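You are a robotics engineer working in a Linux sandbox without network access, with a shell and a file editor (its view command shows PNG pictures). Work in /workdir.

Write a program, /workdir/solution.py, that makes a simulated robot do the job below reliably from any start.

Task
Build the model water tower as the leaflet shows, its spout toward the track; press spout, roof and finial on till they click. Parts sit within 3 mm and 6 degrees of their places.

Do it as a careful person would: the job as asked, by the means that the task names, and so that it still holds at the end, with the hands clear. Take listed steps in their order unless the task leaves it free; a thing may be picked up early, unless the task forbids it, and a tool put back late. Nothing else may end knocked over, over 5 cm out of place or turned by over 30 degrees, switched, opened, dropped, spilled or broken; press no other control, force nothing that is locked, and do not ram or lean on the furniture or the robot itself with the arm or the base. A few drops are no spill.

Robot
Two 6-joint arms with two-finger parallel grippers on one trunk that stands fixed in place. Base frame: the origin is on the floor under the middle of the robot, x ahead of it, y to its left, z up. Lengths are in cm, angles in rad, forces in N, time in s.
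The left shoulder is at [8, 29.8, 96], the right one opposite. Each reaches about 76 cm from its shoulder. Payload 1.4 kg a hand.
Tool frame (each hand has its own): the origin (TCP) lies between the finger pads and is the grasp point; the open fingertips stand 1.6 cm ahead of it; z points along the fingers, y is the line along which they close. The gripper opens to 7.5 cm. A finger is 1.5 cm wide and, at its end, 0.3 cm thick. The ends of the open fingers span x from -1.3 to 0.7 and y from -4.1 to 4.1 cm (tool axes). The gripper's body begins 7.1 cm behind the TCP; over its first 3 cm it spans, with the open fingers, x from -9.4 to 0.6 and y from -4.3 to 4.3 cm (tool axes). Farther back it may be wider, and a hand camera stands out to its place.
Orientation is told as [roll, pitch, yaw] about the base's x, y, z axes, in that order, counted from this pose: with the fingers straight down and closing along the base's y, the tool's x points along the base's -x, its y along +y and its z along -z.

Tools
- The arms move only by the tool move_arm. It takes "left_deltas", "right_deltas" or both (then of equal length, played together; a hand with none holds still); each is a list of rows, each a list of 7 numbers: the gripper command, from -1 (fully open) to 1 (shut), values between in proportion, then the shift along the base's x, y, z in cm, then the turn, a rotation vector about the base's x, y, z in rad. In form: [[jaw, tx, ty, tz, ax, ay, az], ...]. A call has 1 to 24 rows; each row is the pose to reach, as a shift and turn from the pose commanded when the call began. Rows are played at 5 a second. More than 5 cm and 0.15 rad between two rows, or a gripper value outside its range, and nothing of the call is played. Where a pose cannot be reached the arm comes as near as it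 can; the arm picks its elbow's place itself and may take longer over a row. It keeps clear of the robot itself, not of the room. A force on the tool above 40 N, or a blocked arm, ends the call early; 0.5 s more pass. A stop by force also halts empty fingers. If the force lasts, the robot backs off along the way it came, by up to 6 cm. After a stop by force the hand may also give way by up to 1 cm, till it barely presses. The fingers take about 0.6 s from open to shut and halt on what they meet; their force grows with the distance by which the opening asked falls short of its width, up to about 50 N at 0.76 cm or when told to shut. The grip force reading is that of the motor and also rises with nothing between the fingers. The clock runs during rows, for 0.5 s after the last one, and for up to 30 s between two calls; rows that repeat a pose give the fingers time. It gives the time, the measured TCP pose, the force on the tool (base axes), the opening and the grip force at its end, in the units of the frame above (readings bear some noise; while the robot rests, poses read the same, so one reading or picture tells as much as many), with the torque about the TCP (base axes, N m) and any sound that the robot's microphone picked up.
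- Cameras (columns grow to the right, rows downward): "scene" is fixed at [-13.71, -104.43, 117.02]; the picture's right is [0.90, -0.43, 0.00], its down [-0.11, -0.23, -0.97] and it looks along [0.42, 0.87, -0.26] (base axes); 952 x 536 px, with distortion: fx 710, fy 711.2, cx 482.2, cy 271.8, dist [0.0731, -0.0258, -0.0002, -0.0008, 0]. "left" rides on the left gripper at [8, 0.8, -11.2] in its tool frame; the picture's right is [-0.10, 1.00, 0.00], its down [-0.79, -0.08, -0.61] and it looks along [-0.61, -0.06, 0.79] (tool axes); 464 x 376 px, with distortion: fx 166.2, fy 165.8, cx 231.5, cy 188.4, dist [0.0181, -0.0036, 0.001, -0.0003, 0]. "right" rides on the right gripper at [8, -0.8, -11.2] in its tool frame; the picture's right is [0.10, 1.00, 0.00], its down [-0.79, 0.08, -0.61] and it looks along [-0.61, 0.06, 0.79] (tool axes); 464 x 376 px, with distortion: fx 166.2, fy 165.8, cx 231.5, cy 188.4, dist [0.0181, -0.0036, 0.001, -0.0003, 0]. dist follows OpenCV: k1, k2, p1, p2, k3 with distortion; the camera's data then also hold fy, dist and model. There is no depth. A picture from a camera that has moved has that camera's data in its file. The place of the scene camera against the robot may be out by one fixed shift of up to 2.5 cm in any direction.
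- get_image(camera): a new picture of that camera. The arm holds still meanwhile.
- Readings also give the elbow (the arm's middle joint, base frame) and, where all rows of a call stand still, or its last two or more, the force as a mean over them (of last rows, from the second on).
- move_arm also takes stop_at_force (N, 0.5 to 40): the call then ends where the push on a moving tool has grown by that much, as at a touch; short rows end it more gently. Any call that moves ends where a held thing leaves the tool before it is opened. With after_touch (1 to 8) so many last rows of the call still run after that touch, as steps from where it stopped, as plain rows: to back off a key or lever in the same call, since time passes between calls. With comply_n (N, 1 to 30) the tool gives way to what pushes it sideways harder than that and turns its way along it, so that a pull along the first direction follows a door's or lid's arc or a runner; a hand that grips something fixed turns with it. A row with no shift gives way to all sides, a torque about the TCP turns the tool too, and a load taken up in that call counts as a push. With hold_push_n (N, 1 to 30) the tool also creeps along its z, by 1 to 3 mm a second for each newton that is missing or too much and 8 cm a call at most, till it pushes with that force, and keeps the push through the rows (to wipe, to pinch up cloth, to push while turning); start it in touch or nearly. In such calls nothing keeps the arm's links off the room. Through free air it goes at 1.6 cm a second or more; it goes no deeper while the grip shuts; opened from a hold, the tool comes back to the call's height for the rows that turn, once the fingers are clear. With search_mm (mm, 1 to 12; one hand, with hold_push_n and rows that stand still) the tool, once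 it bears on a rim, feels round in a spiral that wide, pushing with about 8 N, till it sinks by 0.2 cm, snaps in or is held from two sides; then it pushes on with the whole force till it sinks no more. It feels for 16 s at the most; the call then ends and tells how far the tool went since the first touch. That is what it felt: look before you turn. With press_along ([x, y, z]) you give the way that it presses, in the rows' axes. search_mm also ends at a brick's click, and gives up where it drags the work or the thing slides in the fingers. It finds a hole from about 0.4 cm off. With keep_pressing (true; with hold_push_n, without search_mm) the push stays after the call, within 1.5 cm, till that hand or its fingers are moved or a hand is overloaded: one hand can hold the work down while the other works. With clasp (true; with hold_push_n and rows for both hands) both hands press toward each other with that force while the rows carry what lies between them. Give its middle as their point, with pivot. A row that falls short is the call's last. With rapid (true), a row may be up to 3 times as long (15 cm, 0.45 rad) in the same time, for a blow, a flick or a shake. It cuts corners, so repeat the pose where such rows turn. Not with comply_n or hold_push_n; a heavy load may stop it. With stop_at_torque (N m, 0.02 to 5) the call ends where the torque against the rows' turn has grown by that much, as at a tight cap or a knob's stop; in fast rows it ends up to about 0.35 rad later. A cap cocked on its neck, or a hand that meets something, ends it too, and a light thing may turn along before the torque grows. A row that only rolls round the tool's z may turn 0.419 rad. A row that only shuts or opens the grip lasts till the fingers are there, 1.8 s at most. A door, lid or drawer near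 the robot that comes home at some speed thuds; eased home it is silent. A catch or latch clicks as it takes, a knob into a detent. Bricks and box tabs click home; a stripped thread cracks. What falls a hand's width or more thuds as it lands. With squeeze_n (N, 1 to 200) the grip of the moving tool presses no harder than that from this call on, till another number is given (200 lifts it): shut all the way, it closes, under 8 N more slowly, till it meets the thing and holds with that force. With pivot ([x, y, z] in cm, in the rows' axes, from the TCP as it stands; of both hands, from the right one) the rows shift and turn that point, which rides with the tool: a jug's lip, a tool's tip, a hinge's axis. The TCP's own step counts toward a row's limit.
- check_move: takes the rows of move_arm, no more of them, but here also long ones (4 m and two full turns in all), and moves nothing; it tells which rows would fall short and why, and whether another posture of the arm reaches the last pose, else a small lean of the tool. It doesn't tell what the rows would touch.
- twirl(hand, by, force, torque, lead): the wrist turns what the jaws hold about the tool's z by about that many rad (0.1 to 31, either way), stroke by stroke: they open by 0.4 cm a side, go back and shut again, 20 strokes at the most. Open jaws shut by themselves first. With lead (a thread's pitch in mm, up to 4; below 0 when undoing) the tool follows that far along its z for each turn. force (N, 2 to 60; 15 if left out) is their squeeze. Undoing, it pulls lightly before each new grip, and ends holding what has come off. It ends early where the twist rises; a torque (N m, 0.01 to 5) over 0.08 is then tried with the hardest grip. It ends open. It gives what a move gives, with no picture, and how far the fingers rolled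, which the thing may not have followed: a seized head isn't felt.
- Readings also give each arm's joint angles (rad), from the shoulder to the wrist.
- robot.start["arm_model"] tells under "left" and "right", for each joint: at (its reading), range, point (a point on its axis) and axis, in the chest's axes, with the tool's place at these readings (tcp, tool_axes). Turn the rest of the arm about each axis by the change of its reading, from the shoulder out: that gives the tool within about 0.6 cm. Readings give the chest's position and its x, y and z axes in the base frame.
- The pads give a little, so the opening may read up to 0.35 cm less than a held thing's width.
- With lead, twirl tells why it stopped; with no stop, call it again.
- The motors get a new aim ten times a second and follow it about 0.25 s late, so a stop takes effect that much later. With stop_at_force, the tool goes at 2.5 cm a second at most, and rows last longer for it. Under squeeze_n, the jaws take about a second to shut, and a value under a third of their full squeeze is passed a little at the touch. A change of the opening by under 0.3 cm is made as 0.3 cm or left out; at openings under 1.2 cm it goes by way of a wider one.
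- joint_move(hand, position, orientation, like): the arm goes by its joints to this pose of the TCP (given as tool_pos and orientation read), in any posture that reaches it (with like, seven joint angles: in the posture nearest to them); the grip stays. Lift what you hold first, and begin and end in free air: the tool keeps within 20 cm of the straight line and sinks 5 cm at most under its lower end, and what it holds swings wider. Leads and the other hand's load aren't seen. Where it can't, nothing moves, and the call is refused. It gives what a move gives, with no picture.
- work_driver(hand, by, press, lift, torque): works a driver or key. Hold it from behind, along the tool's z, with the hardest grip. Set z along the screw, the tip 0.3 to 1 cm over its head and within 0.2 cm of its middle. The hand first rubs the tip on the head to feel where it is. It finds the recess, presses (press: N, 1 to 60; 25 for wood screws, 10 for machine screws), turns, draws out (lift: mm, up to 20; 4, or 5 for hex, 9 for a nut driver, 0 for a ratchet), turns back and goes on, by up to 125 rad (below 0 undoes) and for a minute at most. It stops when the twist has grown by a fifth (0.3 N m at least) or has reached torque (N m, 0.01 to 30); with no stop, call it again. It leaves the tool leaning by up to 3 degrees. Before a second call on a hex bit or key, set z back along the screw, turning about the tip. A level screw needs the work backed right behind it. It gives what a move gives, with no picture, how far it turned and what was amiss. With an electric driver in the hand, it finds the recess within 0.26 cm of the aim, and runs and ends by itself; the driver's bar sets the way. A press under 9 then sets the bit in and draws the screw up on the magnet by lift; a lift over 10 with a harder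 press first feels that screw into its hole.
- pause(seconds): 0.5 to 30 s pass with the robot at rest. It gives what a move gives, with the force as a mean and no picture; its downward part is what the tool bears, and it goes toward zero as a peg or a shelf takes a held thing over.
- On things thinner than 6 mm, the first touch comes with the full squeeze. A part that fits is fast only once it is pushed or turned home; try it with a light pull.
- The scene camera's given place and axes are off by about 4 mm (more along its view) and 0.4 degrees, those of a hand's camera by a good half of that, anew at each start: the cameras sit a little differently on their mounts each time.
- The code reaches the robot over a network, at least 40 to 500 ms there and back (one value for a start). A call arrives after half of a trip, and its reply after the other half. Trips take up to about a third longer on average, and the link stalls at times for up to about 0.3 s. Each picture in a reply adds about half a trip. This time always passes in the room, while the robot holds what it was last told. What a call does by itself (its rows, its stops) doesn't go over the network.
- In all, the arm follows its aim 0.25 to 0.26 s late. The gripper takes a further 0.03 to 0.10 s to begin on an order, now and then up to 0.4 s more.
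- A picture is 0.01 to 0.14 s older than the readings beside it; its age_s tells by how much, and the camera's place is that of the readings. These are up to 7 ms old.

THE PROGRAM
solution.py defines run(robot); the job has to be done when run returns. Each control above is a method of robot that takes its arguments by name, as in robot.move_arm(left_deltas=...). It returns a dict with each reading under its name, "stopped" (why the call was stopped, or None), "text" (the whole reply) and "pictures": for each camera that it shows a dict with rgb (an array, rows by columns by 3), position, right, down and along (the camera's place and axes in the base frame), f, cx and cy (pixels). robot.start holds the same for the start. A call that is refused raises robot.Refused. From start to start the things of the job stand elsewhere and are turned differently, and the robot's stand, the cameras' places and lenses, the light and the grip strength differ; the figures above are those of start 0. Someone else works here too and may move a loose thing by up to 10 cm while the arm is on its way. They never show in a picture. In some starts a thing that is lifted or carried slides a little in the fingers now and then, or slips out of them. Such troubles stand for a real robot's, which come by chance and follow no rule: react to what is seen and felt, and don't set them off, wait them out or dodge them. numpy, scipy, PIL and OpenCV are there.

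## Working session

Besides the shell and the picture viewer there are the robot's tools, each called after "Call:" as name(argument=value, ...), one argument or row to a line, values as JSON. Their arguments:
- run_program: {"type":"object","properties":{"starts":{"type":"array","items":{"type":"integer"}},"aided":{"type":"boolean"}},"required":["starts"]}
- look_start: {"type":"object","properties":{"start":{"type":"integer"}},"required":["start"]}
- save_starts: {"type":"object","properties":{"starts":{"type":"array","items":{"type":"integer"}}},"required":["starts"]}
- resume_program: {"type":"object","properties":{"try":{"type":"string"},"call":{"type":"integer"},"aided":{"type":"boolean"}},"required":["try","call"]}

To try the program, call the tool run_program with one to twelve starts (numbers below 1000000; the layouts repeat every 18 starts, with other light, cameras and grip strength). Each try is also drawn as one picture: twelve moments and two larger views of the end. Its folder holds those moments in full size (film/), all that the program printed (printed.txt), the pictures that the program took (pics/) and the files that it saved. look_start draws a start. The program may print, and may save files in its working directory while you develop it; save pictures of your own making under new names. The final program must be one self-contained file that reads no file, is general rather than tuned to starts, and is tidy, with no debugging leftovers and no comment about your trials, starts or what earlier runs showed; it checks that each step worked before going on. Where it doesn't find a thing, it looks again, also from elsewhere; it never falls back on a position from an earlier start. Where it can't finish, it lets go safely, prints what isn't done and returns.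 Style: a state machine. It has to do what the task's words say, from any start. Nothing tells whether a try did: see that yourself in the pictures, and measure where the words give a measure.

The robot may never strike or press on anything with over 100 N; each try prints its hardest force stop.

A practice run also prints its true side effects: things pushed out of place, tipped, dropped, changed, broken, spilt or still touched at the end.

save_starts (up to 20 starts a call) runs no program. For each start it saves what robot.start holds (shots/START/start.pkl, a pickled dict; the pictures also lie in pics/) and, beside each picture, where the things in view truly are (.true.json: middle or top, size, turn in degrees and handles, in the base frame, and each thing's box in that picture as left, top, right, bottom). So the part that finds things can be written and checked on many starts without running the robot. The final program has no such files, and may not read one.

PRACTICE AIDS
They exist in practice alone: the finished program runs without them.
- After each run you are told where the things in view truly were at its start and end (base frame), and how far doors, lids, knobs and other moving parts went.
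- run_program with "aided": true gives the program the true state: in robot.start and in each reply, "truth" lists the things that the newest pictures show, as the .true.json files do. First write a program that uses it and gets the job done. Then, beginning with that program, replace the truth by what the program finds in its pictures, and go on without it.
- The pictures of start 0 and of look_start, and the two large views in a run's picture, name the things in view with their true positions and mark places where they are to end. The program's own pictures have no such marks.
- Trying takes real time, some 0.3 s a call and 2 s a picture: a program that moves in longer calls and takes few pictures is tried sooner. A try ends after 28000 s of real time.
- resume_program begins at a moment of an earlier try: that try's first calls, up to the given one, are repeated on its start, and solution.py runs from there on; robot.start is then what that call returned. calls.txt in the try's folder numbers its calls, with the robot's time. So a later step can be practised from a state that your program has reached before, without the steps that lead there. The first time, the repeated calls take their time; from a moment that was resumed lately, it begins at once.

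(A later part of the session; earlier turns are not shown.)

```bash
cd /workdir && cat src/e_world.py src/f_move.py
```

```text
from d_parts import *
from contextlib import contextmanager


class Trouble(Exception):
    """A step did not go as planned; the state machine decides what comes next."""


# ----------------------------------------------------------------------------
# An arm: its readings, its commands, and where it truly is
# ----------------------------------------------------------------------------
OFFSETS, BASE, PLAY, MOUNT = (slice(i, i + 6) for i in range(0, 24, 6))
JOINT_PLAY = np.array([0.0022, 0.0015, 0.0015, 0.002, 0.003, 0.003])


class Arm:
    """The readings come from the motors. error holds the estimate of what lies between them and the truth:
    joint offsets, a nudge of the arm's foot, the joints' play since the last move, and a nudge of the camera."""

    def __init__(self, robot, name, first):
        start = robot.start
        self.robot, self.name, self.slot = robot, name, np.arange(first, first + 24)
        self.side = 1 if name == "left" else -1
        chest = pose(np.array(start["chest axes"]).T, start["chest position"])
        self.kin = Kinematics(start["arm_model"][name], chest)
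        self.foot = pose(None, self.kin.points[0])
        self.error = np.zeros(24)
        self.load, self.opening = None, OPEN
        self.sent = pose(from_rpy(start[name + "_orientation"]), start[name + "_tool_pos"])
        self.mount = inv(self.sent) @ View(start["pictures"][name]).T
        self.take(start)

    def take(self, reply):
        reading = {key[len(self.name) + 1:]: value for key, value in reply.items() if key.startswith(self.name)}
        self.width, self.force = reading["grip_width"], np.array(reading["force"])
        self.q = np.array(reading["joint angles"])[REAL_JOINTS]
        self.reads(pose(from_rpy(reading["orientation"]), reading["tool_pos"]))

    def reads(self, T):
        q = self.kin.inverse(T)
        self.read, self.q = T, self.q if np.isnan(q).any() else q
        self.refresh()

    def refresh(self):
        self.base = nudged(self.foot, self.error[BASE]) @ inv(self.foot)
        self.tool = self.chain(self.q + self.error[PLAY])[2]
        self.camera = self.tool @ nudged(self.mount, self.error[MOUNT])

    def chain(self, q):
        """The true places of the joints' points and axes and of the tool when the joints read q."""
        points, axes, T = self.kin.chain(q + self.error[OFFSETS])
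        return apply(self.base, points), axes @ self.base[:3, :3].T, self.base @ T

    def joints(self, T, slack=0.0):
        """What the joints must read for the tool to be truly at T; None where that leaves less slack."""
        q = self.kin.inverse(inv(self.base) @ T) - self.error[OFFSETS]
        return q if self.kin.slack(q) >= slack else None

    def slack(self, T):
        return self.kin.slack(self.kin.inverse(inv(self.base) @ T) - self.error[OFFSETS])

    def rates(self, point):
        """How the errors nudge a frame at point that rides on the tool."""
        points, axes, _ = self.chain(self.q)
        joints = np.vstack([np.cross(axes, point - points).T, axes.T])
        return np.hstack([joints, carry(point - self.foot[:3, 3]), joints, np.zeros((6, 6))])

    def play(self, poses, **options):
        """Sends poses (as the motors should read them) as rows; gives the last reply."""
        jaw = float(np.clip(1 - 2 * self.opening / OPEN, -1, 1))
        for i in range(0, len(poses), 24):
            rows = [[jaw] + gap(self.sent, T).tolist() for T in poses[i:i + 24]]
            reply = self.robot.move_arm(**{self.name + "_deltas": rows}, **options)
            self.take(reply)
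            self.sent = poses[i:i + 24][-1]
            if reply["stopped"] or "hold_push_n" in options:
                self.sent = self.read
                break
        return reply

    def photograph(self):
        picture = self.robot.get_image(camera=self.name)["pictures"][self.name]
        view = View(picture)
        self.reads(view.T @ inv(self.mount))
        view.arm, view.T = self, self.camera
        return view


# ----------------------------------------------------------------------------
# The world: one Kalman filter over both arms' errors and all bodies' poses
# ----------------------------------------------------------------------------
SLID = spread([0.3, 0.3, 0.01], [0.001, 0.001, 0.04])
BUMPED = spread([0.5, 0.5, 0.2], [0.08, 0.08, 0.12])
SLIPPED = spread([0.3, 0.08, 0.3], [0.03, 0.15, 0.03])
ROCKED = spread(0.08, 0.03)


class Body:
    """One thing. T is its pose in the room, or in the tool's frame while an arm holds it; None until it is found.
    base is the body that it is plugged into, and with which it moves."""

    def __init__(self, part, first):
        self.part, self.shape, self.name = part, part.shape, part.name
        self.slot = np.arange(first, first + 6)
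        self.T, self.holder, self.base = None, None, None

    @property
    def pose(self):
        return self.holder.tool @ self.T if self.holder else self.T

    @property
    def centre(self):
        return apply(self.pose, self.shape.centre)

    @property
    def leeway(self):
        """How it may have moved, if it is not seen where it was."""
        return SLIPPED if self.holder else ROCKED if self.base else BUMPED if self.part.pinches else SLID


class World:
    def __init__(self, robot):
        self.rng = np.random.default_rng(0)
        self.arms = [Arm(robot, "left", 0), Arm(robot, "right", 24)]
        kit = [FOOTING, TRESTLE_RACK, TANK_RACK, LEAFLET, CASING, BENT, BENT, PLATFORM, SPOUT, TANK, ROOF, FINIAL,
               LADDER]
        self.bodies = [Body(part, 48 + 6 * i) for i, part in enumerate(kit)]
        self.footing, self.trestle_rack, self.tank_rack, self.leaflet = self.bodies[:4]
        self.cov = np.zeros((48 + 6 * len(kit),) * 2)
        for arm in self.arms:
            sigma = np.r_[0.015, 0.015, 0.02, 0.05, 0.04, 0.04, [1.2] * 3, [0.003] * 3, JOINT_PLAY,
                          [0.22] * 3, [0.003] * 3]
            self.cov[arm.slot, arm.slot] = sigma ** 2
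            self.correct(self.tool_rates(arm, arm.tool[:3, 3]), np.diag([2.5] * 3 + [0] * 3), np.zeros(6))

    def other(self, arm):
        return self.arms[arm is self.arms[0]]

    def known(self, but=()):
        return [body for body in self.bodies if body.T is not None and body not in but]

    # -- the filter
    def tool_rates(self, arm, point):
        H = np.zeros((6, len(self.cov)))
        H[:, arm.slot] = arm.rates(point)
        return H

    def camera_rates(self, arm, point):
        H = self.tool_rates(arm, point)
        H[:, arm.slot[MOUNT]] = carry(point - arm.camera[:3, 3]) @ turned(arm.tool[:3, :3])
        return H

    def body_rates(self, body, point):
        H = self.tool_rates(body.holder, point) if body.holder else np.zeros((6, len(self.cov)))
        H[:, body.slot] = carry(point - body.pose[:3, 3]) @ turned(body.holder.tool[:3, :3] if body.holder else np.eye(3))
        return H

    def correct(self, H, info, pull):
        """Takes in evidence whose cost is 0.5 z' info z - pull' z, where z is H times the state's correction."""
        PH = self.cov @ H.T
        gain = PH @ np.linalg.inv(np.eye(6) + info @ H @ PH)
        change = gain @ pull
        self.cov -= gain @ info @ PH.T
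        self.cov = (self.cov + self.cov.T) / 2
        for arm in self.arms:
            arm.error += change[arm.slot]
            arm.refresh()
        for body in self.known():
            body.T = nudged(body.T, change[body.slot])

    def snapshot(self):
        return self.cov.copy(), [arm.error.copy() for arm in self.arms], [body.T for body in self.bodies]

    def restore(self, snapshot):
        self.cov = snapshot[0].copy()
        for arm, error in zip(self.arms, snapshot[1]):
            arm.error = error.copy()
            arm.refresh()
        for body, T in zip(self.bodies, snapshot[2]):
            body.T = T

    def rewrite(self, slot, H, noise):
        """The errors in slot become H times the state, plus noise."""
        rows = H @ self.cov
        corner = rows @ H.T + noise
        self.cov[slot, :], self.cov[:, slot] = rows, rows.T
        self.cov[np.ix_(slot, slot)] = corner

    def moved(self, arm, strain=1.0):
        """After a move the joints sit anew in their play, which a load on the tool widens."""
        arm.error[PLAY] = 0
        arm.refresh()
        self.rewrite(arm.slot[PLAY], np.zeros((6, len(self.cov))), np.diag(JOINT_PLAY * strain) ** 2)
        self.cov[arm.slot[OFFSETS], arm.slot[OFFSETS]] += 0.0003 ** 2

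    def stack(self, body):
        """The body with all that is plugged into it."""
        return [body] + [rider for other in self.known() if other.base is body for rider in self.stack(other)]

    def loosen(self, body, cov):
        """The body's stack may have moved by a nudge with this spread (about its middle, in its parent's axes)."""
        about = apply(body.T, body.shape.centre)
        G = np.zeros((len(self.cov), 6))
        for rider in self.stack(body):
            G[rider.slot] = carry(rider.T[:3, 3] - about)
            if rider.part.round:
                G[rider.slot[3:]] -= np.outer(rider.T[:3, 2], rider.T[:3, 2]) @ G[rider.slot[3:]]
        self.cov += G @ cov @ G.T

    def put(self, body, T, cov, holder=None):
        """Starts the body's estimate afresh."""
        if body.holder:
            body.holder.load = None
        body.T, body.holder, body.base = T, holder, None
        if holder:
            holder.load = body
        self.rewrite(body.slot, np.zeros((6, len(self.cov))), 0)
        self.loosen(body, cov)

    def let_go(self, body):
        self.rewrite(body.slot, self.body_rates(body, body.pose[:3, 3]), 0)
        body.T, body.holder.load, body.holder = body.pose, None, None

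    def tie(self, body, base, T, cov):
        """Takes in that the body lies at the pose T within the spread cov, as seen from base (None: the room)."""
        point = body.pose[:3, 3]
        H = self.body_rates(body, point) - (self.body_rates(base, point) if base else 0)
        info = np.linalg.inv(cov)
        self.correct(H, info, info @ gap(body.pose, T))

    def doubt(self, body, base, point):
        """The covariance of the body's nudge about point, as seen from base."""
        H = self.body_rates(body, point) - self.body_rates(base, point)
        return H @ self.cov @ H.T

    # -- pictures
    def hands(self, viewer):
        """The grippers as things that hide others: shape, pose, and how much to allow around them."""
        return [(hand_shape(round(arm.width, 1), arm is not viewer), arm.tool, 0.12 if arm is viewer else 0.3)
                for arm in self.arms]

    def photograph(self, arm):
        view = arm.photograph()
        view.postures = [(each.q, each.width) for each in self.arms]
        return view

    @contextmanager
    def recalling(self, view):
        """For a while, reckons with the arms as they stood when the view was taken."""
        def assume(postures):
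            for arm, (q, width) in zip(self.arms, postures):
                if norm(q - arm.q) > 0.002:
                    arm.q, arm.width = q, width
                    self.moved(arm)

        present = [(arm.q, arm.width) for arm in self.arms]
        assume(view.postures)
        view.T = view.arm.camera
        yield
        assume(present)

    def scene(self, but=()):
        return [(body.shape, body.pose) for body in self.known(but)]

    def absorb(self, view, H, fit, prior):
        """Takes in a fit, less sharp than it claims: edges are found with a bias, which tells most in depth,
        and the filter is only nearly linear while the joints' offsets are still in doubt."""
        points = apply(fit.T, fit.edges.local)
        middle, uv = points.mean(0), view.project(points)
        ray = middle - view.T[:3, 3]
        pixel, size = norm(ray) / view.focal[0], 2 * math.sqrt(uv.var(0).sum())
        doubt = self.cov.diagonal()[view.arm.slot[OFFSETS]].sum()
        floor = spread(0.09 * pixel, 0.25 / size) + spread(2 * doubt * norm(ray), 2 * doubt)
        floor[:3, :3] += np.outer(ray, ray) * (0.3 / size) ** 2
        A = carry(fit.T[:3, 3] - middle)
        soften = np.linalg.inv(np.eye(6) + fit.info @ A @ floor @ A.T)
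        self.correct(H, soften @ fit.info, soften @ (fit.pull + fit.info @ gap(prior, fit.T)))

    def measure_fingers(self, view):
        arm = view.arm
        H = self.tool_rates(arm, arm.tool[:3, 3]) - self.camera_rates(arm, arm.tool[:3, 3])
        view.T = arm.camera
        fit = Fit(view, hand_shape(arm.width), arm.tool, H @ self.cov @ H.T, [], [], self.rng)
        if fit.match > 0.7:
            self.absorb(view, H, fit, arm.tool)
        return fit.match > 0.7

    def sighting(self, view, body, point):
        """How the errors nudge the body about point as the view's camera sees it, and that nudge's covariance."""
        view.T = view.arm.camera
        H = self.body_rates(body, point) - self.camera_rates(view.arm, point)
        pixel = norm(body.centre - view.T[:3, 3]) / view.focal[0]
        return H, H @ self.cov @ H.T + spread(0.25 * pixel, 0.25 * pixel / body.shape.radius)

    def measure(self, view, body, start=None, may_move=True):
        """Fits the body to the view and takes the fit in if it is good; where it is not, tries whether the body
        has moved within its leeway. Gives the fit; its good tells whether it was taken."""
        T = body.pose
        H, cov = self.sighting(view, body, T[:3, 3])
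        surroundings = self.scene([body]), self.hands(view.arm), self.rng
        fit = Fit(view, body.shape, T, cov, *surroundings, start)
        fit.good = fit.count > 8 and fit.match > 0.42 and fit.surprise < 25
        if may_move and fit.count > 8 and (not fit.good or fit.match < 0.6):
            A = carry(T[:3, 3] - body.centre) @ turned(body.holder.tool[:3, :3] if body.holder else np.eye(3))
            wide = Fit(view, body.shape, T, cov + A @ body.leeway @ A.T, *surroundings)
            if wide.count > 10 and wide.match > max(0.5, fit.match + 0.12 * fit.good):
                self.loosen(body, body.leeway)
                fit, wide.good = wide, True
        if fit.good:
            self.absorb(view, H, fit, T)
        return fit

    def look(self, arm, focus=()):
        """A picture by the arm's camera, fitted to the landmarks and the bodies in focus; gives the latter's fits."""
        view = self.photograph(arm)
        landmarks = [body for body in self.bodies[:3] if body.T is not None]
        landmarks = sorted(landmarks, key=lambda body: norm(body.centre - view.T[:3, 3]))[:2]
        fits = {body: self.measure(view, body) for body in dict.fromkeys(landmarks + list(focus)) if body.T is not None}
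        return {body: fits[body] for body in focus if body in fits}
from e_world import *
from scipy.sparse.csgraph import dijkstra
from scipy.spatial.distance import cdist

# ----------------------------------------------------------------------------
# Keeping clear, and getting from one pose to another
# ----------------------------------------------------------------------------
ROBOT_PLATE = Shape(9).box((-20, 18.5), 84, (74, 85.5), BLACK, 0).done()
LINK_RADII = np.array([4.4] * 6 + [4.2] * 6 + [3.8, 3.6, 4.1, 3.5])


def link_spheres(points, axes, T, wrist_in_tool):
    """The middles of spheres that cover the upper arm, the forearm and the wrist."""
    shoulder, elbow, pitch = points[1:4]
    crook = elbow + 4.5 * np.cross(unit(pitch - elbow), axes[1])
    wrist = apply(T, wrist_in_tool)
    return np.vstack([np.linspace(shoulder, elbow, 6), np.linspace(crook, pitch, 6), wrist, (wrist + pitch) / 2,
                      wrist - 5.6 * axes[4], (wrist + pitch) / 2 - 4 * axes[4]])


class Room:
    """What one arm has to keep clear of. With partner, that includes the other arm where it now stands."""

    def __init__(self, world, arm, but=(), partner=True):
        other = world.other(arm)
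        self.arm, self.wall = arm, world.wall
        self.things = [(ROBOT_PLATE, np.eye(4))] + [(b.shape, b.pose) for b in world.known(but)
                                                    if not b.holder or (partner and b.holder is other)]
        self.spheres = np.zeros((0, 3))
        if partner:
            self.add_arm(other, other.q, other.width)

    def add_arm(self, other, q, width):
        points, axes, T = other.chain(q)
        self.spheres = link_spheres(points, axes, T, other.kin.wrist_in_tool)
        self.things.append((hand_shape(round(width, 1), True), T))
        return self

    def clearance(self, q, width, load=None):
        """The least distance of the arm at the joint readings q from anything; load is a part and its grip."""
        joints, axes, T = self.arm.chain(q)
        links = link_spheres(joints, axes, T, self.arm.kin.wrist_in_tool)
        local, radii = HAND_POINTS + np.outer(HAND_SIDES * width / 2, Y), HAND_RADII
        if load:
            local = np.vstack([local, apply(load[1], load[0].skin[::2])])
            radii = np.pad(radii, (0, len(local) - len(radii)), constant_values=0.1)
        hand = apply(T, local)
        points, radii = np.vstack([hand, links[3:]]), np.r_[radii, LINK_RADII[3:]]
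        least = min((points[:, 2] - radii).min() - TABLE_Z, self.wall - (points[:, 1] + radii).max())
        low, high = points.min(0) - 7, points.max(0) + 7
        for shape, place in self.things:
            middle = apply(place, shape.centre)
            if (middle + shape.radius > low).all() and (middle - shape.radius < high).all():
                least = min(least, (shape.distance(place, points) - radii).min())
        least = min(least, (cdist(hand[::3], links[:10]) - LINK_RADII[:10]).min() + 1)
        if len(self.spheres):
            least = min(least, (cdist(points, self.spheres) - radii[:, None] - LINK_RADII).min() - 0.5)
        return float(least)

    def path(self, start, goal, width, load, rng):
        """Joint readings from start to goal, between which straight runs of the joints keep clear; else None."""
        arm, weight = self.arm, np.array([40, 35, 30, 22, 18, 10])
        ends = np.array([start, goal])
        room = np.array([self.clearance(q, width, load) for q in ends])
        checked = {}

        def free(q):
            key = tuple(q.round(3))
            if key not in checked:
                away = np.linalg.norm((ends - q) * weight, axis=1)
                need = min(2.2, (np.minimum(0.6 * room, room - 0.1) + 0.12 * away).min())
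                checked[key] = self.clearance(q, width, load) >= need
            return checked[key]

        def open_way(a, b):
            n = math.ceil(norm((b - a) * weight) / 1.5) + 1
            return all(free(q) for q in np.linspace(a, b, n + 1)[1:-1][rng.permutation(n - 1)])

        nodes, shut = [start, goal], set()
        tools = [arm.chain(q)[2] for q in ends]
        for effort in (0, 30, 150):
            vias = [shifted(T, up * Z - back * T[:3, 2]) for T in tools
                    for up, back in ((4, 0), (0, 4), (0, 9), (9, 0), (6, 6), (16, 0), (14, 8))] if not effort else []
            for _ in range(effort):
                T = arm.chain(start + (goal - start) * rng.uniform(-0.1, 1.1, 6))[2]
                vias.append(nudged(T, rng.normal(size=6) * [6, 6, 6, 0.3, 0.3, 0.4] + [-4, 0, 10, 0, 0, 0]))
            nodes += [q for q in (arm.joints(T, 0.03) for T in vias) if q is not None and free(q)]
            cost = cdist(nodes * weight, nodes * weight) + 6
            for _ in range(200):
                for i, j in shut:
                    cost[i, j] = cost[j, i] = 0
                before = dijkstra(cost, indices=0, return_predecessors=True)[1]
                if before[1] < 0:
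                    break
                route = [1]
                while route[0]:
                    route.insert(0, before[route[0]])
                blocked = next(((i, j) for i, j in zip(route, route[1:]) if not open_way(nodes[i], nodes[j])), None)
                if blocked is None:
                    return [nodes[i] for i in route]
                shut.add(blocked)


def eased(at_share, fastest=4.0):
    """Poses along at_share(0..1), slow at both ends and with no step too long for a row."""
    n = 1
    while True:
        s = np.arange(n + 1) / n
        poses = [at_share(share) for share in 0.3 * s + 0.7 * s * s * (3 - 2 * s)]
        steps = np.array([gap(a, b) for a, b in zip(poses, poses[1:])])
        over = max(np.linalg.norm(steps[:, :3], axis=1).max() / fastest, np.linalg.norm(steps[:, 3:], axis=1).max() / 0.135)
        if over <= 1:
            return poses[1:]
        n = max(n + 1, int(n * over * 0.9))


class Mover(World):
    """The world with the moves that go through free air."""

    def __init__(self, robot):
        super().__init__(robot)
        self.wall = max(47.0, self.arms[0].tool[1, 3] + 8)

    def send(self, arm, poses, **options):
        reply = arm.play(poses, **options)
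        self.moved(arm)
        if reply["stopped"] and not options:
            raise Trouble("the %s arm was stopped: %s" % (arm.name, reply["stopped"]))
        return reply

    def command(self, arm, T):
        """The pose that the motors should read for the tool to be truly at T."""
        q = arm.joints(T, -0.02)
        if q is None:
            raise Trouble("the %s arm cannot reach there" % arm.name)
        return arm.kin.forward(q)

    def straight(self, arm, T, fastest=1.0):
        start, goal = arm.sent, self.command(arm, T)
        self.send(arm, eased(lambda s: between(start, goal, s), fastest))

    def set_jaws(self, arm, opening, **options):
        arm.opening = min(opening, OPEN)
        return self.send(arm, [arm.sent] * 3, **options)

    def load_of(self, arm):
        return (arm.load.part, arm.load.T) if arm.load else None

    def travel(self, arm, T, opening=None):
        """Takes the tool to T along a clear way; the other arm steps aside if it must."""
        goal, load, other = arm.joints(T, -0.02), self.load_of(arm), self.other(arm)
        if goal is None:
            raise Trouble("the %s arm cannot reach there" % arm.name)
        width = max(arm.width, opening or 0)
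        for last in (False, True):
            room = Room(self, arm)
            hemmed = room.clearance(goal, width, load) < min(1.0, Room(self, arm, partner=False).clearance(goal, width, load) - 0.01)
            route = None if hemmed and not last else room.path(arm.q, goal, width, load, self.rng)
            if route is not None or last or other.load:
                break
            self.park(other)
        if route is None:
            raise Trouble("no clear way for the %s arm" % arm.name)
        for a, b in zip(route, route[1:]):
            if b is route[-1] and opening is not None:
                arm.opening = min(opening, OPEN)
            self.send(arm, eased(lambda s: arm.kin.forward(a + (b - a) * s), 3.0 if load else 4.0))
        miss = gap(arm.read, arm.sent)
        if norm(miss[:3]) > 1.5 or norm(miss[3:]) > 0.06:
            arm.sent = arm.read
            raise Trouble("the %s arm fell short" % arm.name)

    def park(self, arm):
        T = pose(HAND_DOWN, [29, 31 * arm.side, 100])
        if norm(gap(arm.tool, T)) > 2:
            self.travel(arm, T)

    # -- looking from the side
    def sight_lines(self, eye, bodies, point, hands):
        """The share of each body's edges near point that eye can see."""
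        shares = []
        for body in bodies:
            points = apply(body.pose, body.shape.points)
            near = np.linalg.norm(points - point, axis=1)
            points = points[near < np.sort(near)[len(near) // 2] + 0.5]
            points = points[::len(points) // 40 + 1]
            rays, reach = unit(points - eye), np.linalg.norm(points - eye, axis=1)
            shown = body.shape.cast(body.pose, eye, rays)[0] > reach - 0.15
            free = shown.copy()
            for shape, T in self.scene([body]) + hands:
                free &= shape.cast(T, eye, rays, 0.1)[0] > reach - 0.3
            shares.append(free.sum() / max(shown.sum(), 1))
        return shares

    def viewpoint(self, arm, bodies, point, across=(), room=None):
        """A tool pose from which the arm's camera sees the bodies near point, from a direction unlike those across."""
        room = room or Room(self, arm)
        other, options = self.other(arm), []
        mount = nudged(arm.mount, arm.error[MOUNT])
        for azimuth in np.arange(0, 2 * np.pi, np.pi / 10):
            for rise in (0.3, 0.55, 0.85):
                ray = -np.array([math.cos(azimuth) * math.cos(rise), math.sin(azimuth) * math.cos(rise), math.sin(rise)])
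                novel = min([math.sin(min(angle(ray, a), 1.2)) for a in across] or [1])
                for reach in (16, 20, 25, 32):
                    for roll in np.arange(0, 2 * np.pi, np.pi / 4):
                        options.append((novel / reach * (1 - 0.2 * rise), ray, reach, roll))
        options.sort(key=lambda option: -option[0])
        best, best_score, tried = None, 0.0, set()
        for merit, ray, reach, roll in options:
            if merit <= best_score or len(tried) > 60:
                break
            R = rot(ray * roll) @ turn_onto(unit([0, -0.42, 1]), ray)
            T = pose(R, point - ray * reach) @ inv(mount)
            q = None if (tuple(ray), reach) in tried else arm.joints(T, 0.06)
            if q is None or room.clearance(q, OPEN) < 2.0:
                continue
            tried.add((tuple(ray), reach))
            hands = [(hand_shape(OPEN), T), (hand_shape(round(other.width, 1), True), other.tool)]
            score = merit * (0.05 + np.prod(self.sight_lines(point - ray * reach, bodies, point, hands)) ** (1 / len(bodies))) / 1.05
            if score > best_score:
                best, best_score = T, score
        return best
```

```bash
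cd /workdir && cat src/g_grasp.py src/h_find.py
```

```text
from f_move import *
from scipy import ndimage

# ----------------------------------------------------------------------------
# Which hand takes a part how, and where it must be set down on the way to change the grip
# ----------------------------------------------------------------------------
STAND_OFF = 3.5
LIFT = 2.5 * Z
HAND_CORNERS = hand_shape(3.0, True).vertices


@lru_cache(maxsize=None)
def grips_of(part):
    """All ways to hold a part: the tool's pose in the part's frame, the width there, and a cost."""
    found = []
    for point, axis, width, cost in part.pinches:
        for closing in [X] if axis is None else [axis, -axis][:1 + (len(part.twins) == 1 or point[0] != 0)]:
            for lean in np.radians(np.arange(-180, 180, 6)):
                fingers = rot(closing * lean) @ (X if closing[2] else -Z)
                for depth, extra in ((0.6, 0.0), (1.2, 0.6), (1.45, 1.8))[:3 - part.round]:
                    T = pose(tool_axes(closing, fingers), point - depth * fingers)
                    if hand_shape(width + 0.3).distance(T, part.skin).min() > 0.04:
                        found.append((T, width, cost + extra))
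    return found


class Ground:
    """The height of the table, with the things of a scene on it, between two corners."""

    def __init__(self, scene, low, high):
        self.low, grid = np.array(low), np.mgrid[low[0]:high[0]:0.5, low[1]:high[1]:0.5].transpose(1, 2, 0)
        self.points = np.dstack([grid, np.full(grid.shape[:2], TABLE_Z)])
        eye = self.points.mean((0, 1)) + 5000 * Z
        rays = unit(self.points.reshape(-1, 3) - eye)
        for shape, T in scene:
            top = eye[2] + rays[:, 2] * shape.cast(T, eye, rays)[0]
            self.points[..., 2] = np.maximum(self.points[..., 2], top.reshape(grid.shape[:2]))

    def lift(self, part, poses):
        """How far the part must be raised from each pose to lie on the ground."""
        points = part.skin[::len(part.skin) // 60 + 1] @ poses[:, :3, :3].transpose(0, 2, 1) + poses[:, None, :3, 3]
        under = lookup(self.points[..., 2].T, (points[..., :2] - self.low) / 0.5, cv2.INTER_NEAREST)
        return np.percentile(under - points[..., 2], 97, axis=1)


class Spot:
    """A pose T at which a part is taken or left; entry is the shift by which it comes and goes.

    cost[arm, grip, twin] starts as a hopeful guess and is made exact, where needed, by verify.
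    """

    def __init__(self, plan, T, entry=LIFT, toll=0.0):
        self.plan, self.T, self.entry, self.toll = plan, T, entry, toll
        self.tools = tools = T @ plan.twins[None] @ plan.grips[:, None]
        backed, raised = tools.copy(), tools.copy()
        backed[..., :3, 3] -= STAND_OFF * tools[..., :3, 2]
        raised[..., :3, 3] += entry
        lean = np.arccos(np.clip(-tools[..., 2, 2], -1, 1))
        above = lean < 1.7
        above[above] = (tools[above][:, 2, :3] @ HAND_CORNERS.T).min(-1) + tools[above][:, 2, 3] > TABLE_Z + 0.1
        self.cost = np.full((2,) + lean.shape, np.inf)
        for cost, arm in zip(self.cost, plan.arms):
            slack = arm.slack(np.stack([tools[above], backed[above], raised[above]])).min(0)
            cost[above] = np.where(slack > 0.05, 0.6 * lean[above] ** 2 + 5 * np.maximum(0.28 - slack, 0), np.inf)
            for hold in plan.failed:
                if hold.arm is arm and norm(hold.tool[:3, 3] - T[:3, 3]) < 15:
                    cost += 4 * np.exp(-((tools - hold.tool) ** 2 * [8, 8, 8, 0.1]).sum((-1, -2)))
        self.openings = {}

    def verify(self, index):
        """Checks the hand against what stands around, and picks how far it opens there."""
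        arm, room, T = self.plan.arms[index[0]], self.plan.rooms[index[0]], self.tools[index[1:]]
        width, best = self.plan.widths[index[1]], (np.inf, None)
        for margin, extra in ((0.85, 0.0), (0.5, 0.5), (0.3, 1.5)):
            opening = min(width + 2 * margin, OPEN)
            clear = room.clearance(arm.joints(T), opening)
            if clear > 0.08 and extra < best[0]:
                further = [(shifted(T, -s * STAND_OFF * T[:3, 2]), opening) for s in (0.5, 1)]
                further.append((shifted(T, self.entry), width))
                clear = min([clear] + [room.clearance(arm.joints(P, -1), w) for P, w in further])
                if clear > 0.08:
                    best = min(best, (extra + 2.5 * max(0.7 - clear, 0), opening))
            if clear < -1 or best[0] <= extra:
                break
        self.cost[index] += best[0]
        self.openings[index] = best[1]


class Hold:
    """One hand's grip on a part at a spot. The part lies there at spot.T @ twin, the tool at that @ grip."""

    def __init__(self, spot, index):
        plan = spot.plan
        self.spot, self.arm, self.twin = spot, plan.arms[index[0]], plan.twins[index[2]]
        self.grip, self.width = plan.grips[index[1]], plan.widths[index[1]]
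        self.tool, self.opening = spot.tools[index[1:]], spot.openings[index]


class Plan:
    """The search for the holds that bring a body, from where it lies or is held, to the pose seat."""

    def __init__(self, world, body, seat, entry, failed=()):
        self.world, self.body, self.arms, self.failed = world, body, world.arms, failed
        self.rooms = [Room(world, arm, [body], partner=False) for arm in world.arms]
        present = [(inv(body.T), body.holder.width, 0.0)] if body.holder else []
        self.grips, self.widths, self.costs = (np.array(column) for column in zip(*present + grips_of(body.part)))
        self.twins = np.array(body.part.twins)
        self.source, self.target = Spot(self, body.pose), Spot(self, seat, entry)
        if body.holder:
            index = (world.arms.index(body.holder), 0, 0)
            self.source.cost[:] = np.inf
            self.source.cost[index], self.source.openings[index] = 0.0, None

    def best(self):
        """The holds (take, leave, take, leave, ...) of the best way; None if there is none."""
        holds, cost = self.route([], 1)
        if cost > 6:
            stations = self.stations()
            for legs in (2, 3, 4):
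                if cost > 5 * legs - 4:
                    holds, cost = min((holds, cost), self.route(stations, legs), key=lambda way: way[1])
        self.cost = cost
        return holds

    def places(self):
        """Level places on the table or a rack with the most room around them, far apart."""
        racks = [body.centre[1] for body in self.world.bodies[1:3]]
        points = Ground(self.world.scene([self.body]), (20, min(racks) - 14), (70, max(racks) + 14)).points
        grid, height = points[..., :2], points[..., 2]
        offsets = np.hypot(*np.mgrid[-24:25, -24:25]) / 2
        under = offsets < self.body.shape.radius + 0.6
        level = ndimage.maximum_filter(height, footprint=under) - ndimage.minimum_filter(height, footprint=under) < 0.25
        crowd = ndimage.grey_dilation(height, structure=-0.3 * offsets) - height
        cost = np.where(level & (height < TABLE_Z + 2.3), crowd + 0.06 * np.abs(grid[..., 0] - 38), np.inf)
        cost[(grid[..., 0] < 27) | (grid[..., 0] > 56) | (np.abs(grid[..., 1] - np.mean(racks)) > np.ptp(racks) / 2 + 8)] = np.inf
        cost += 0.025 * np.abs(grid[..., 1]) + 1.0 * (height > TABLE_Z + 1.2)
        found = []
        while len(found) < 4 and cost.min() < np.inf:
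            best = np.unravel_index(cost.argmin(), cost.shape)
            found.append(np.append(grid[best], height[best]))
            cost[np.linalg.norm(grid - grid[best], axis=-1) < 11] = np.inf
        return found

    def stations(self):
        part, spots = self.body.part, []
        for place in self.places():
            for rest, margin in part.rests:
                upright = abs(rest[2, 2]) > 0.99
                toll = 3 + 0.25 / margin + (part.round and not upright) * part.shape.radius
                for yaw in np.arange(0, 2 * np.pi / (len(part.twins) if upright else 1) - 0.01, np.pi / 6):
                    spots.append(Spot(self, at(*place, yaw) @ rest, toll=toll))
        return spots

    def route(self, stations, legs):
        """The cheapest holds for so many carries, and their cost."""
        spots = [self.source] + stations + [self.target]
        best = np.array([spot.cost.min(-1).ravel() for spot in spots])
        tolls, grip_cost = np.array([spot.toll for spot in stations]), np.tile(self.costs, 2)
        regrip_cost = grip_cost.copy()
        if self.body.holder:
            regrip_cost[::len(self.grips)] = np.inf
        for _ in range(2500 if stations or legs == 1 else 0):
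            held, trail = best[0] + grip_cost, []
            for _ in range(legs - 1):
                arriving = held + best[1:-1]
                leaving = (arriving.min(1) + tolls)[:, None] + best[1:-1] + regrip_cost
                held = leaving.min(0)
                trail.append((arriving.argmin(1), leaving.argmin(0)))
            node = int((held + best[-1]).argmin())
            total = held[node] + best[-1, node]
            if total == np.inf:
                break
            steps = [(len(spots) - 1, node)]
            for came_by, came_from in trail[::-1]:
                station = came_from[node]
                steps += [(station + 1, node), (station + 1, came_by[station])]
                node = came_by[station]
            holds = []
            for i, node in [(0, node)] + steps[::-1]:
                index = divmod(int(node), len(self.grips))
                index += (int(spots[i].cost[index].argmin()),)
                if index not in spots[i].openings:
                    spots[i].verify(index)
                    best[i, node] = spots[i].cost[index[:2]].min()
                    break
                holds.append(Hold(spots[i], index))
            else:
                return holds, total
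        return None, np.inf
from g_grasp import *
from scipy.spatial.transform import Rotation

# ----------------------------------------------------------------------------
# Finding things: colours propose poses, edges confirm them
# ----------------------------------------------------------------------------
TONES = np.array([[1 / 3, 1, -0.5], [1 / 3, 0, 1], [1 / 3, -1, -0.5]], np.float32)
HOMES = {BENT: [at(-4.5, 5, 0.8), at(-4.5, -5, 0.8)], LADDER: [at(5.5, 5, 0.8)]}


def tones(rgb):
    """Lightness, warmth and greenness, on scales that light and exposure only shift."""
    return np.log(np.asarray(rgb, np.float32) + 8) @ TONES


def misfit(seen, expected, shade, cast=0.035):
    """From 0 to 1: how unlike the tones seen are those expected, allowing that much for shade and colour cast."""
    off, cast = seen - expected, cast + 0.1 * np.abs(expected[..., 1])
    d = (off[..., 0] / shade) ** 2 + (off[..., 1] / cast) ** 2 + (2 * off[..., 2] / cast) ** 2
    return d / (d + 4)


def local_median(image, window):
    """The median of an image of tones, about zero, over so many pixels each way."""
    coded = np.clip(image[::2, ::2] * [80, 160, 320] + 128.5, 0, 255).astype(np.uint8)
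    median = (cv2.medianBlur(coded, 2 * min(60, int(window / 4) + 1) + 1) - 128.0) / [80, 160, 320]
    return cv2.resize(median.astype(np.float32), image.shape[1::-1])


class Tints:
    """A view's tones, and for each pixel how strange it is beside the known scene and beside its surroundings.
    size (cm) is that of the largest thing that is looked for."""

    def __init__(self, view, scene, hands, size):
        self.view = view
        uv = np.mgrid[0.5:view.size[0]:2, 0.5:view.size[1]:2].T
        rays, ground = view.rays(uv).reshape(-1, 3), view.on_level(uv, TABLE_Z)
        depth, colour, normal = cast_scene(scene, self.eye, rays)
        for shape, T, grow in hands:
            depth[np.isfinite(shape.cast(T, self.eye, rays, grow + 0.1)[0])] = 0
        self.depth, level = depth.reshape(uv.shape[:2]), tones(TABLE_GREY)
        expected = tones(shaded(np.where(np.isnan(colour), TABLE_GREY, colour), normal)).reshape(ground.shape)
        seen, free = tones(view.smooth), self.depth > 0
        small = cv2.resize(seen, free.shape[::-1], interpolation=cv2.INTER_AREA)
        table = (small - expected)[free & (np.abs(ground[..., :2] - [43, 3]) < [23, 38]).all(-1)]
        table = table if len(table) > 300 else (small - expected)[free]
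        white = np.median(table[table[:, 1] < np.percentile(table[:, 1], 60)], 0)
        off, window = small - expected - white, 1.2 * size * self.scale
        light = (white + local_median(off * (free & (np.abs(off[..., 1]) < 0.15))[..., None], window)).astype(np.float32)
        self.small = small - light
        self.strange = misfit(self.small, level + local_median((self.small - level) * free[..., None], window), 0.13)
        shade = np.where(np.abs(expected - level).max(-1) < 0.01, np.float32(0.13), np.float32(0.3))
        for step in ((0, 0), (0, 1), (0, -1), (1, 0), (-1, 0)):
            shifted_scene = np.roll(expected, step, (0, 1)), np.roll(shade, step, (0, 1))
            self.strange = np.minimum(self.strange, misfit(self.small, *shifted_scene))
        self.layers = np.dstack([seen - cv2.resize(light, view.size), cv2.resize(self.strange, view.size)])
        du, dv = view.du / (view.smooth + 20), view.dv / (view.smooth + 20)
        grain = np.dstack([(du * du - dv * dv).sum(2), 2 * (du * dv).sum(2)])
        self.ridges = cv2.GaussianBlur(grain / ((du * du + dv * dv).sum(2, keepdims=True) + 0.004), (0, 0), 1.1)

    @property
    def eye(self):
        return self.view.T[:3, 3]

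    @property
    def scale(self):
        """Pixels for a centimetre on the table."""
        return self.view.focal[0] / max(self.eye[2] - TABLE_Z, 12)

    def shows(self, points):
        """The points' pixels, and whether each is in sight."""
        uv = self.view.project(points)
        depth = lookup(self.depth, uv / 2 - 0.25, cv2.INTER_NEAREST)
        return uv, self.view.inside(uv, 0) & (depth > np.linalg.norm(points - self.eye, axis=-1) - 0.3)

    def blobs(self, colour, radius, points):
        """How much each point looks like the middle of a patch of that colour and radius."""
        gain = self.strange - np.minimum(misfit(self.small, tones(colour), 0.25),
                                         misfit(self.small, tones(np.multiply(colour, 0.5)), 0.3, 0.06))
        gain = np.maximum(gain, -0.1) * (self.depth > 0)
        uv, shown = self.shows(points)
        return lookup(cv2.GaussianBlur(gain.astype(np.float32), (0, 0), 0.25 * radius * self.scale), uv / 2 - 0.25) * shown

    def agreement(self, part, poses):
        """For each pose: how much better the part explains the pixels that it covers, and how many those are."""
        points, normals, colours = part.speckles
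        turns = poses[:, :3, :3].transpose(0, 2, 1)
        points, normals = points @ turns + poses[:, None, :3, 3], normals @ turns
        back = self.eye - points
        cover = (normals * back).sum(-1) * self.view.focal.prod() / (back * back).sum(-1) ** 1.5
        which, speckle = np.nonzero(cover > 0)
        uv, shown = self.shows(points[which, speckle])
        cover, layers = cover[which, speckle] * shown, lookup(self.layers, uv)
        facing = unit(normals[which, speckle])
        steep = np.minimum(1 - facing[:, 2], 1)
        gain = layers[:, 3] - misfit(layers[:, :3], tones(shaded(colours[speckle], facing)), 0.22 + 0.15 * steep,
                                     0.035 + 0.05 * steep)
        return np.array([np.bincount(which, weights, len(poses)) for weights in (gain * cover, cover)])

    def alignment(self, edges, poses):
        """For each pose: how many of the edges run along ridges of the picture."""
        step = len(edges.local) // 70 + 1
        uv = self.view.project(edges.local[::step] @ poses[:, :3, :3].transpose(0, 2, 1) + poses[:, None, :3, 3])
        nu, nv = edges.normals[::step].T
        along = (lookup(self.ridges, uv) * np.column_stack([nu * nu - nv * nv, 2 * nu * nv])).sum(-1)
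        return (along * self.view.inside(uv)) @ edges.weights[::step] * step


def agreement(tints, part, poses):
    return np.hstack([sum(tint.agreement(part, poses[i:i + 500]) for tint in tints) for i in range(0, len(poses), 500)])


def refine(tints, part, T, cov, rng, ground=None):
    """The pose near T, within the spread cov about the part's middle, whose colours and outline agree best."""
    root, centre = np.linalg.cholesky(cov + 1e-12 * np.eye(6)), part.shape.centre
    cover, outlines = agreement(tints, part, T[None])[1, 0], []
    for tint in tints:
        edges = Edges(tint.view, part.shape, T)
        edges.weights *= tint.shows(apply(T, edges.local))[1]
        outlines.append(edges)
    best = np.vstack([np.zeros(6), rng.normal(size=(249, 6)) * rng.uniform(0.4, 1.2, (249, 1))])
    for _ in range(8):
        nudges = best @ root.T
        poses = np.tile(np.eye(4), (len(best), 1, 1))
        poses[:, :3, :3] = Rotation.from_rotvec(nudges[:, 3:]).as_matrix() @ T[:3, :3]
        poses[:, :3, 3] = apply(T, centre) + nudges[:, :3] - poses[:, :3, :3] @ centre
        score = agreement(tints, part, poses)[0] - 0.004 * cover * (best ** 2).sum(1)
        score += 12 * sum(tint.alignment(edges, poses) for tint, edges in zip(tints, outlines))
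        if ground:
            score -= 0.4 * cover * np.maximum(ground.lift(part, poses) - 0.1, 0)
        order = np.argsort(-score)[:20]
        elite = best[order]
        scatter = np.linalg.cholesky(0.7 * np.cov(elite.T) + 1e-4 * np.eye(6))
        best = np.vstack([elite, np.repeat(elite[:10], 10, 0) + rng.normal(size=(100, 6)) @ scatter.T])
    return poses[order[0]]


class Finder(Mover):
    def tints(self, views, size, but=()):
        found = []
        for view in views:
            with self.recalling(view):
                found.append(Tints(view, self.scene(but), self.hands(view.arm), size))
        return found

    def clearest(self, tints, point, count):
        """So many of the views that show the point's surroundings, the nearest first; with no count, all views."""
        around = point + 1.5 * np.vstack([np.eye(3), -np.eye(3)[:2]])
        merits = [(tint.shows(around)[1].mean() / norm(point - tint.eye) ** 2, tint) for tint in tints]
        return [tint for merit, tint in sorted(merits, key=lambda pair: -pair[0])[:count] if merit > 0 or not count]

    def suspects(self, part, tints, ground):
        """For each place where the part's colour shows: the views of it, and likely poses there, the best first."""
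        points, normals, colours = part.speckles
        main = (colours == part.shape.colours[0]).all(1)
        areas = np.linalg.norm(normals[main], axis=1)
        anchor, radius = areas @ points[main] / areas.sum(), math.sqrt(areas.sum() / 16)
        rests = [shifted(T, -apply(T, anchor) * [1, 1, 0]) for T, _ in part.rests]
        rises = {round(apply(T, anchor)[2] / 1.5) * 1.5 or 0.8 for T in rests}
        spots = np.array([ground.points + rise * Z for rise in rises])
        heat = sum(tint.blobs(part.shape.colours[0], radius, spots) for tint in tints).max(0)
        if part.pinches and self.leaflet.T is not None:
            across, behind, _ = apply(inv(self.leaflet.T), ground.points).transpose(2, 0, 1)
            heat[(behind > -1.5) & (np.abs(across) < 22)] = 0
        steps = (0.2 * radius + 0.15) * np.vstack([np.zeros(3), ring(1, 0, 6), ring(2, 0, 12)])
        found, hottest = [], abs(heat.max())
        while len(found) < 6 and heat.max() > 0.25 * hottest:
            peak = ground.points[np.unravel_index(heat.argmax(), heat.shape)]
            heat[np.linalg.norm((ground.points - peak)[..., :2], axis=-1) < 1.5 * radius + 1.5] = 0
            seeing, seeds = self.clearest(tints, peak + Z, 3 if part.pinches else None), []
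            for rest in rests if seeing else []:
                yaws = np.arange(0, 2 * np.pi / (len(part.twins) if abs(rest[2, 2]) > 0.99 else 1) - 0.01, np.pi / 10)
                if part.faces_robot:
                    yaws = np.linspace(-0.6, 0.6, 5) - np.pi / 2
                poses = np.array([at(*(peak + step)[:2], 0, yaw) @ rest for yaw in yaws for step in steps])
                poses[:, 2, 3] += ground.lift(part, poses)
                score = agreement(seeing, part, poses)[0].reshape(len(yaws), -1)
                top = score.max(1) * (1.3 if rest[2, 2] > 0.9 else 1)
                seeds += [(top[i], poses[i * len(steps) + score[i].argmax()])
                          for i in np.flatnonzero((top >= np.roll(top, 1)) & (top >= np.roll(top, -1)))]
            found.append((seeing, [T for _, T in sorted(seeds, key=lambda seed: -seed[0])]))
        return found

    def confirm(self, body, tints):
        """Fits the body to the views in turn. Gives the share of its edges that were found, and a weight of evidence."""
        fits = []
        for tint in tints:
            with self.recalling(tint.view):
                cov = self.sighting(tint.view, body, body.centre)[1]
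                vague = math.sqrt(np.trace(cov[:3, :3])) > 0.8
                start = refine([tint], body.part, body.pose, cov, self.rng) if vague else None
                fits.append(self.measure(tint.view, body, start, may_move=False))
        found, count = sum(fit.count * fit.match * (1 if fit.good else 0.6) for fit in fits), sum(fit.count for fit in fits)
        gain, cover = agreement(tints, body.part, body.pose[None])[:, 0]
        print("      ", body.name, body.centre, body.T[2, :3], " ".join("%.2f/%.0f%s" % (f.match, f.count, "" if f.good else "!") for f in fits), "share %.2f ev %.0f + %.0f" % (gain / (cover + 1), found - 0.3 * count, 0.05 * gain))  #DBG
        return found / (count + 5) * (gain > 0.03 * cover), found - 0.3 * count + 0.05 * gain

    def locate(self, body, views, area):
        """Looks for the body within the area (two corners); tells whether it was found."""
        body.T, part = None, body.part
        tints = self.tints(views, 7 if part.pinches else 22)
        ground = Ground([(each.shape, each.T) for each in self.bodies[:3] if part.pinches and each.T is not None], *area)
        if part.pinches:
            rough, fine = spread([0.1 * part.shape.radius + 0.1] * 2 + [0.3], 0.1), spread([0.3, 0.3, 0.2], 0.08)
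        else:
            rough, fine = spread([0.01 * part.shape.radius ** 2] * 2 + [0.01], [0.001, 0.001, 0.12]), spread([3, 3, 0.02], [0.001, 0.001, 0.1])
        before, best, best_merit, tried = self.snapshot(), None, 0.0, []
        places = [[0.0, seeing, poses] for seeing, poses in self.suspects(part, tints, ground)]
        for turn in range(10 if part.pinches else 4):
            for place in places:
                merit, seeing, poses = place
                if turn >= len(poses) or (turn >= (2 if part.pinches else 1) and merit < 0.5 * best_merit) or (turn >= 4 and merit <= 0):
                    continue
                T = refine(seeing, part, poses[turn], rough, self.rng, ground)
                if any(part.alike(T, other) for other in tried):
                    continue
                tried.append(T)
                self.put(body, T, fine)
                match, merit = self.confirm(body, seeing)
                merit *= 1.15 if T[2, 2] > 0.9 else 1
                place[0] = max(place[0], merit)
                if match > 0.38 and merit > best_merit:
                    best, best_merit = self.snapshot(), merit
                self.restore(before)
        self.restore(best or before)
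        return bool(best)

    def plug(self, body, base, T, cov):
        """Starts the body's estimate afresh, as plugged into base at the pose T."""
        self.put(body, T, spread(0, 0))
        self.rewrite(body.slot, self.body_rates(base, T[:3, 3]), 0)
        self.loosen(body, cov)
        body.base = base
```

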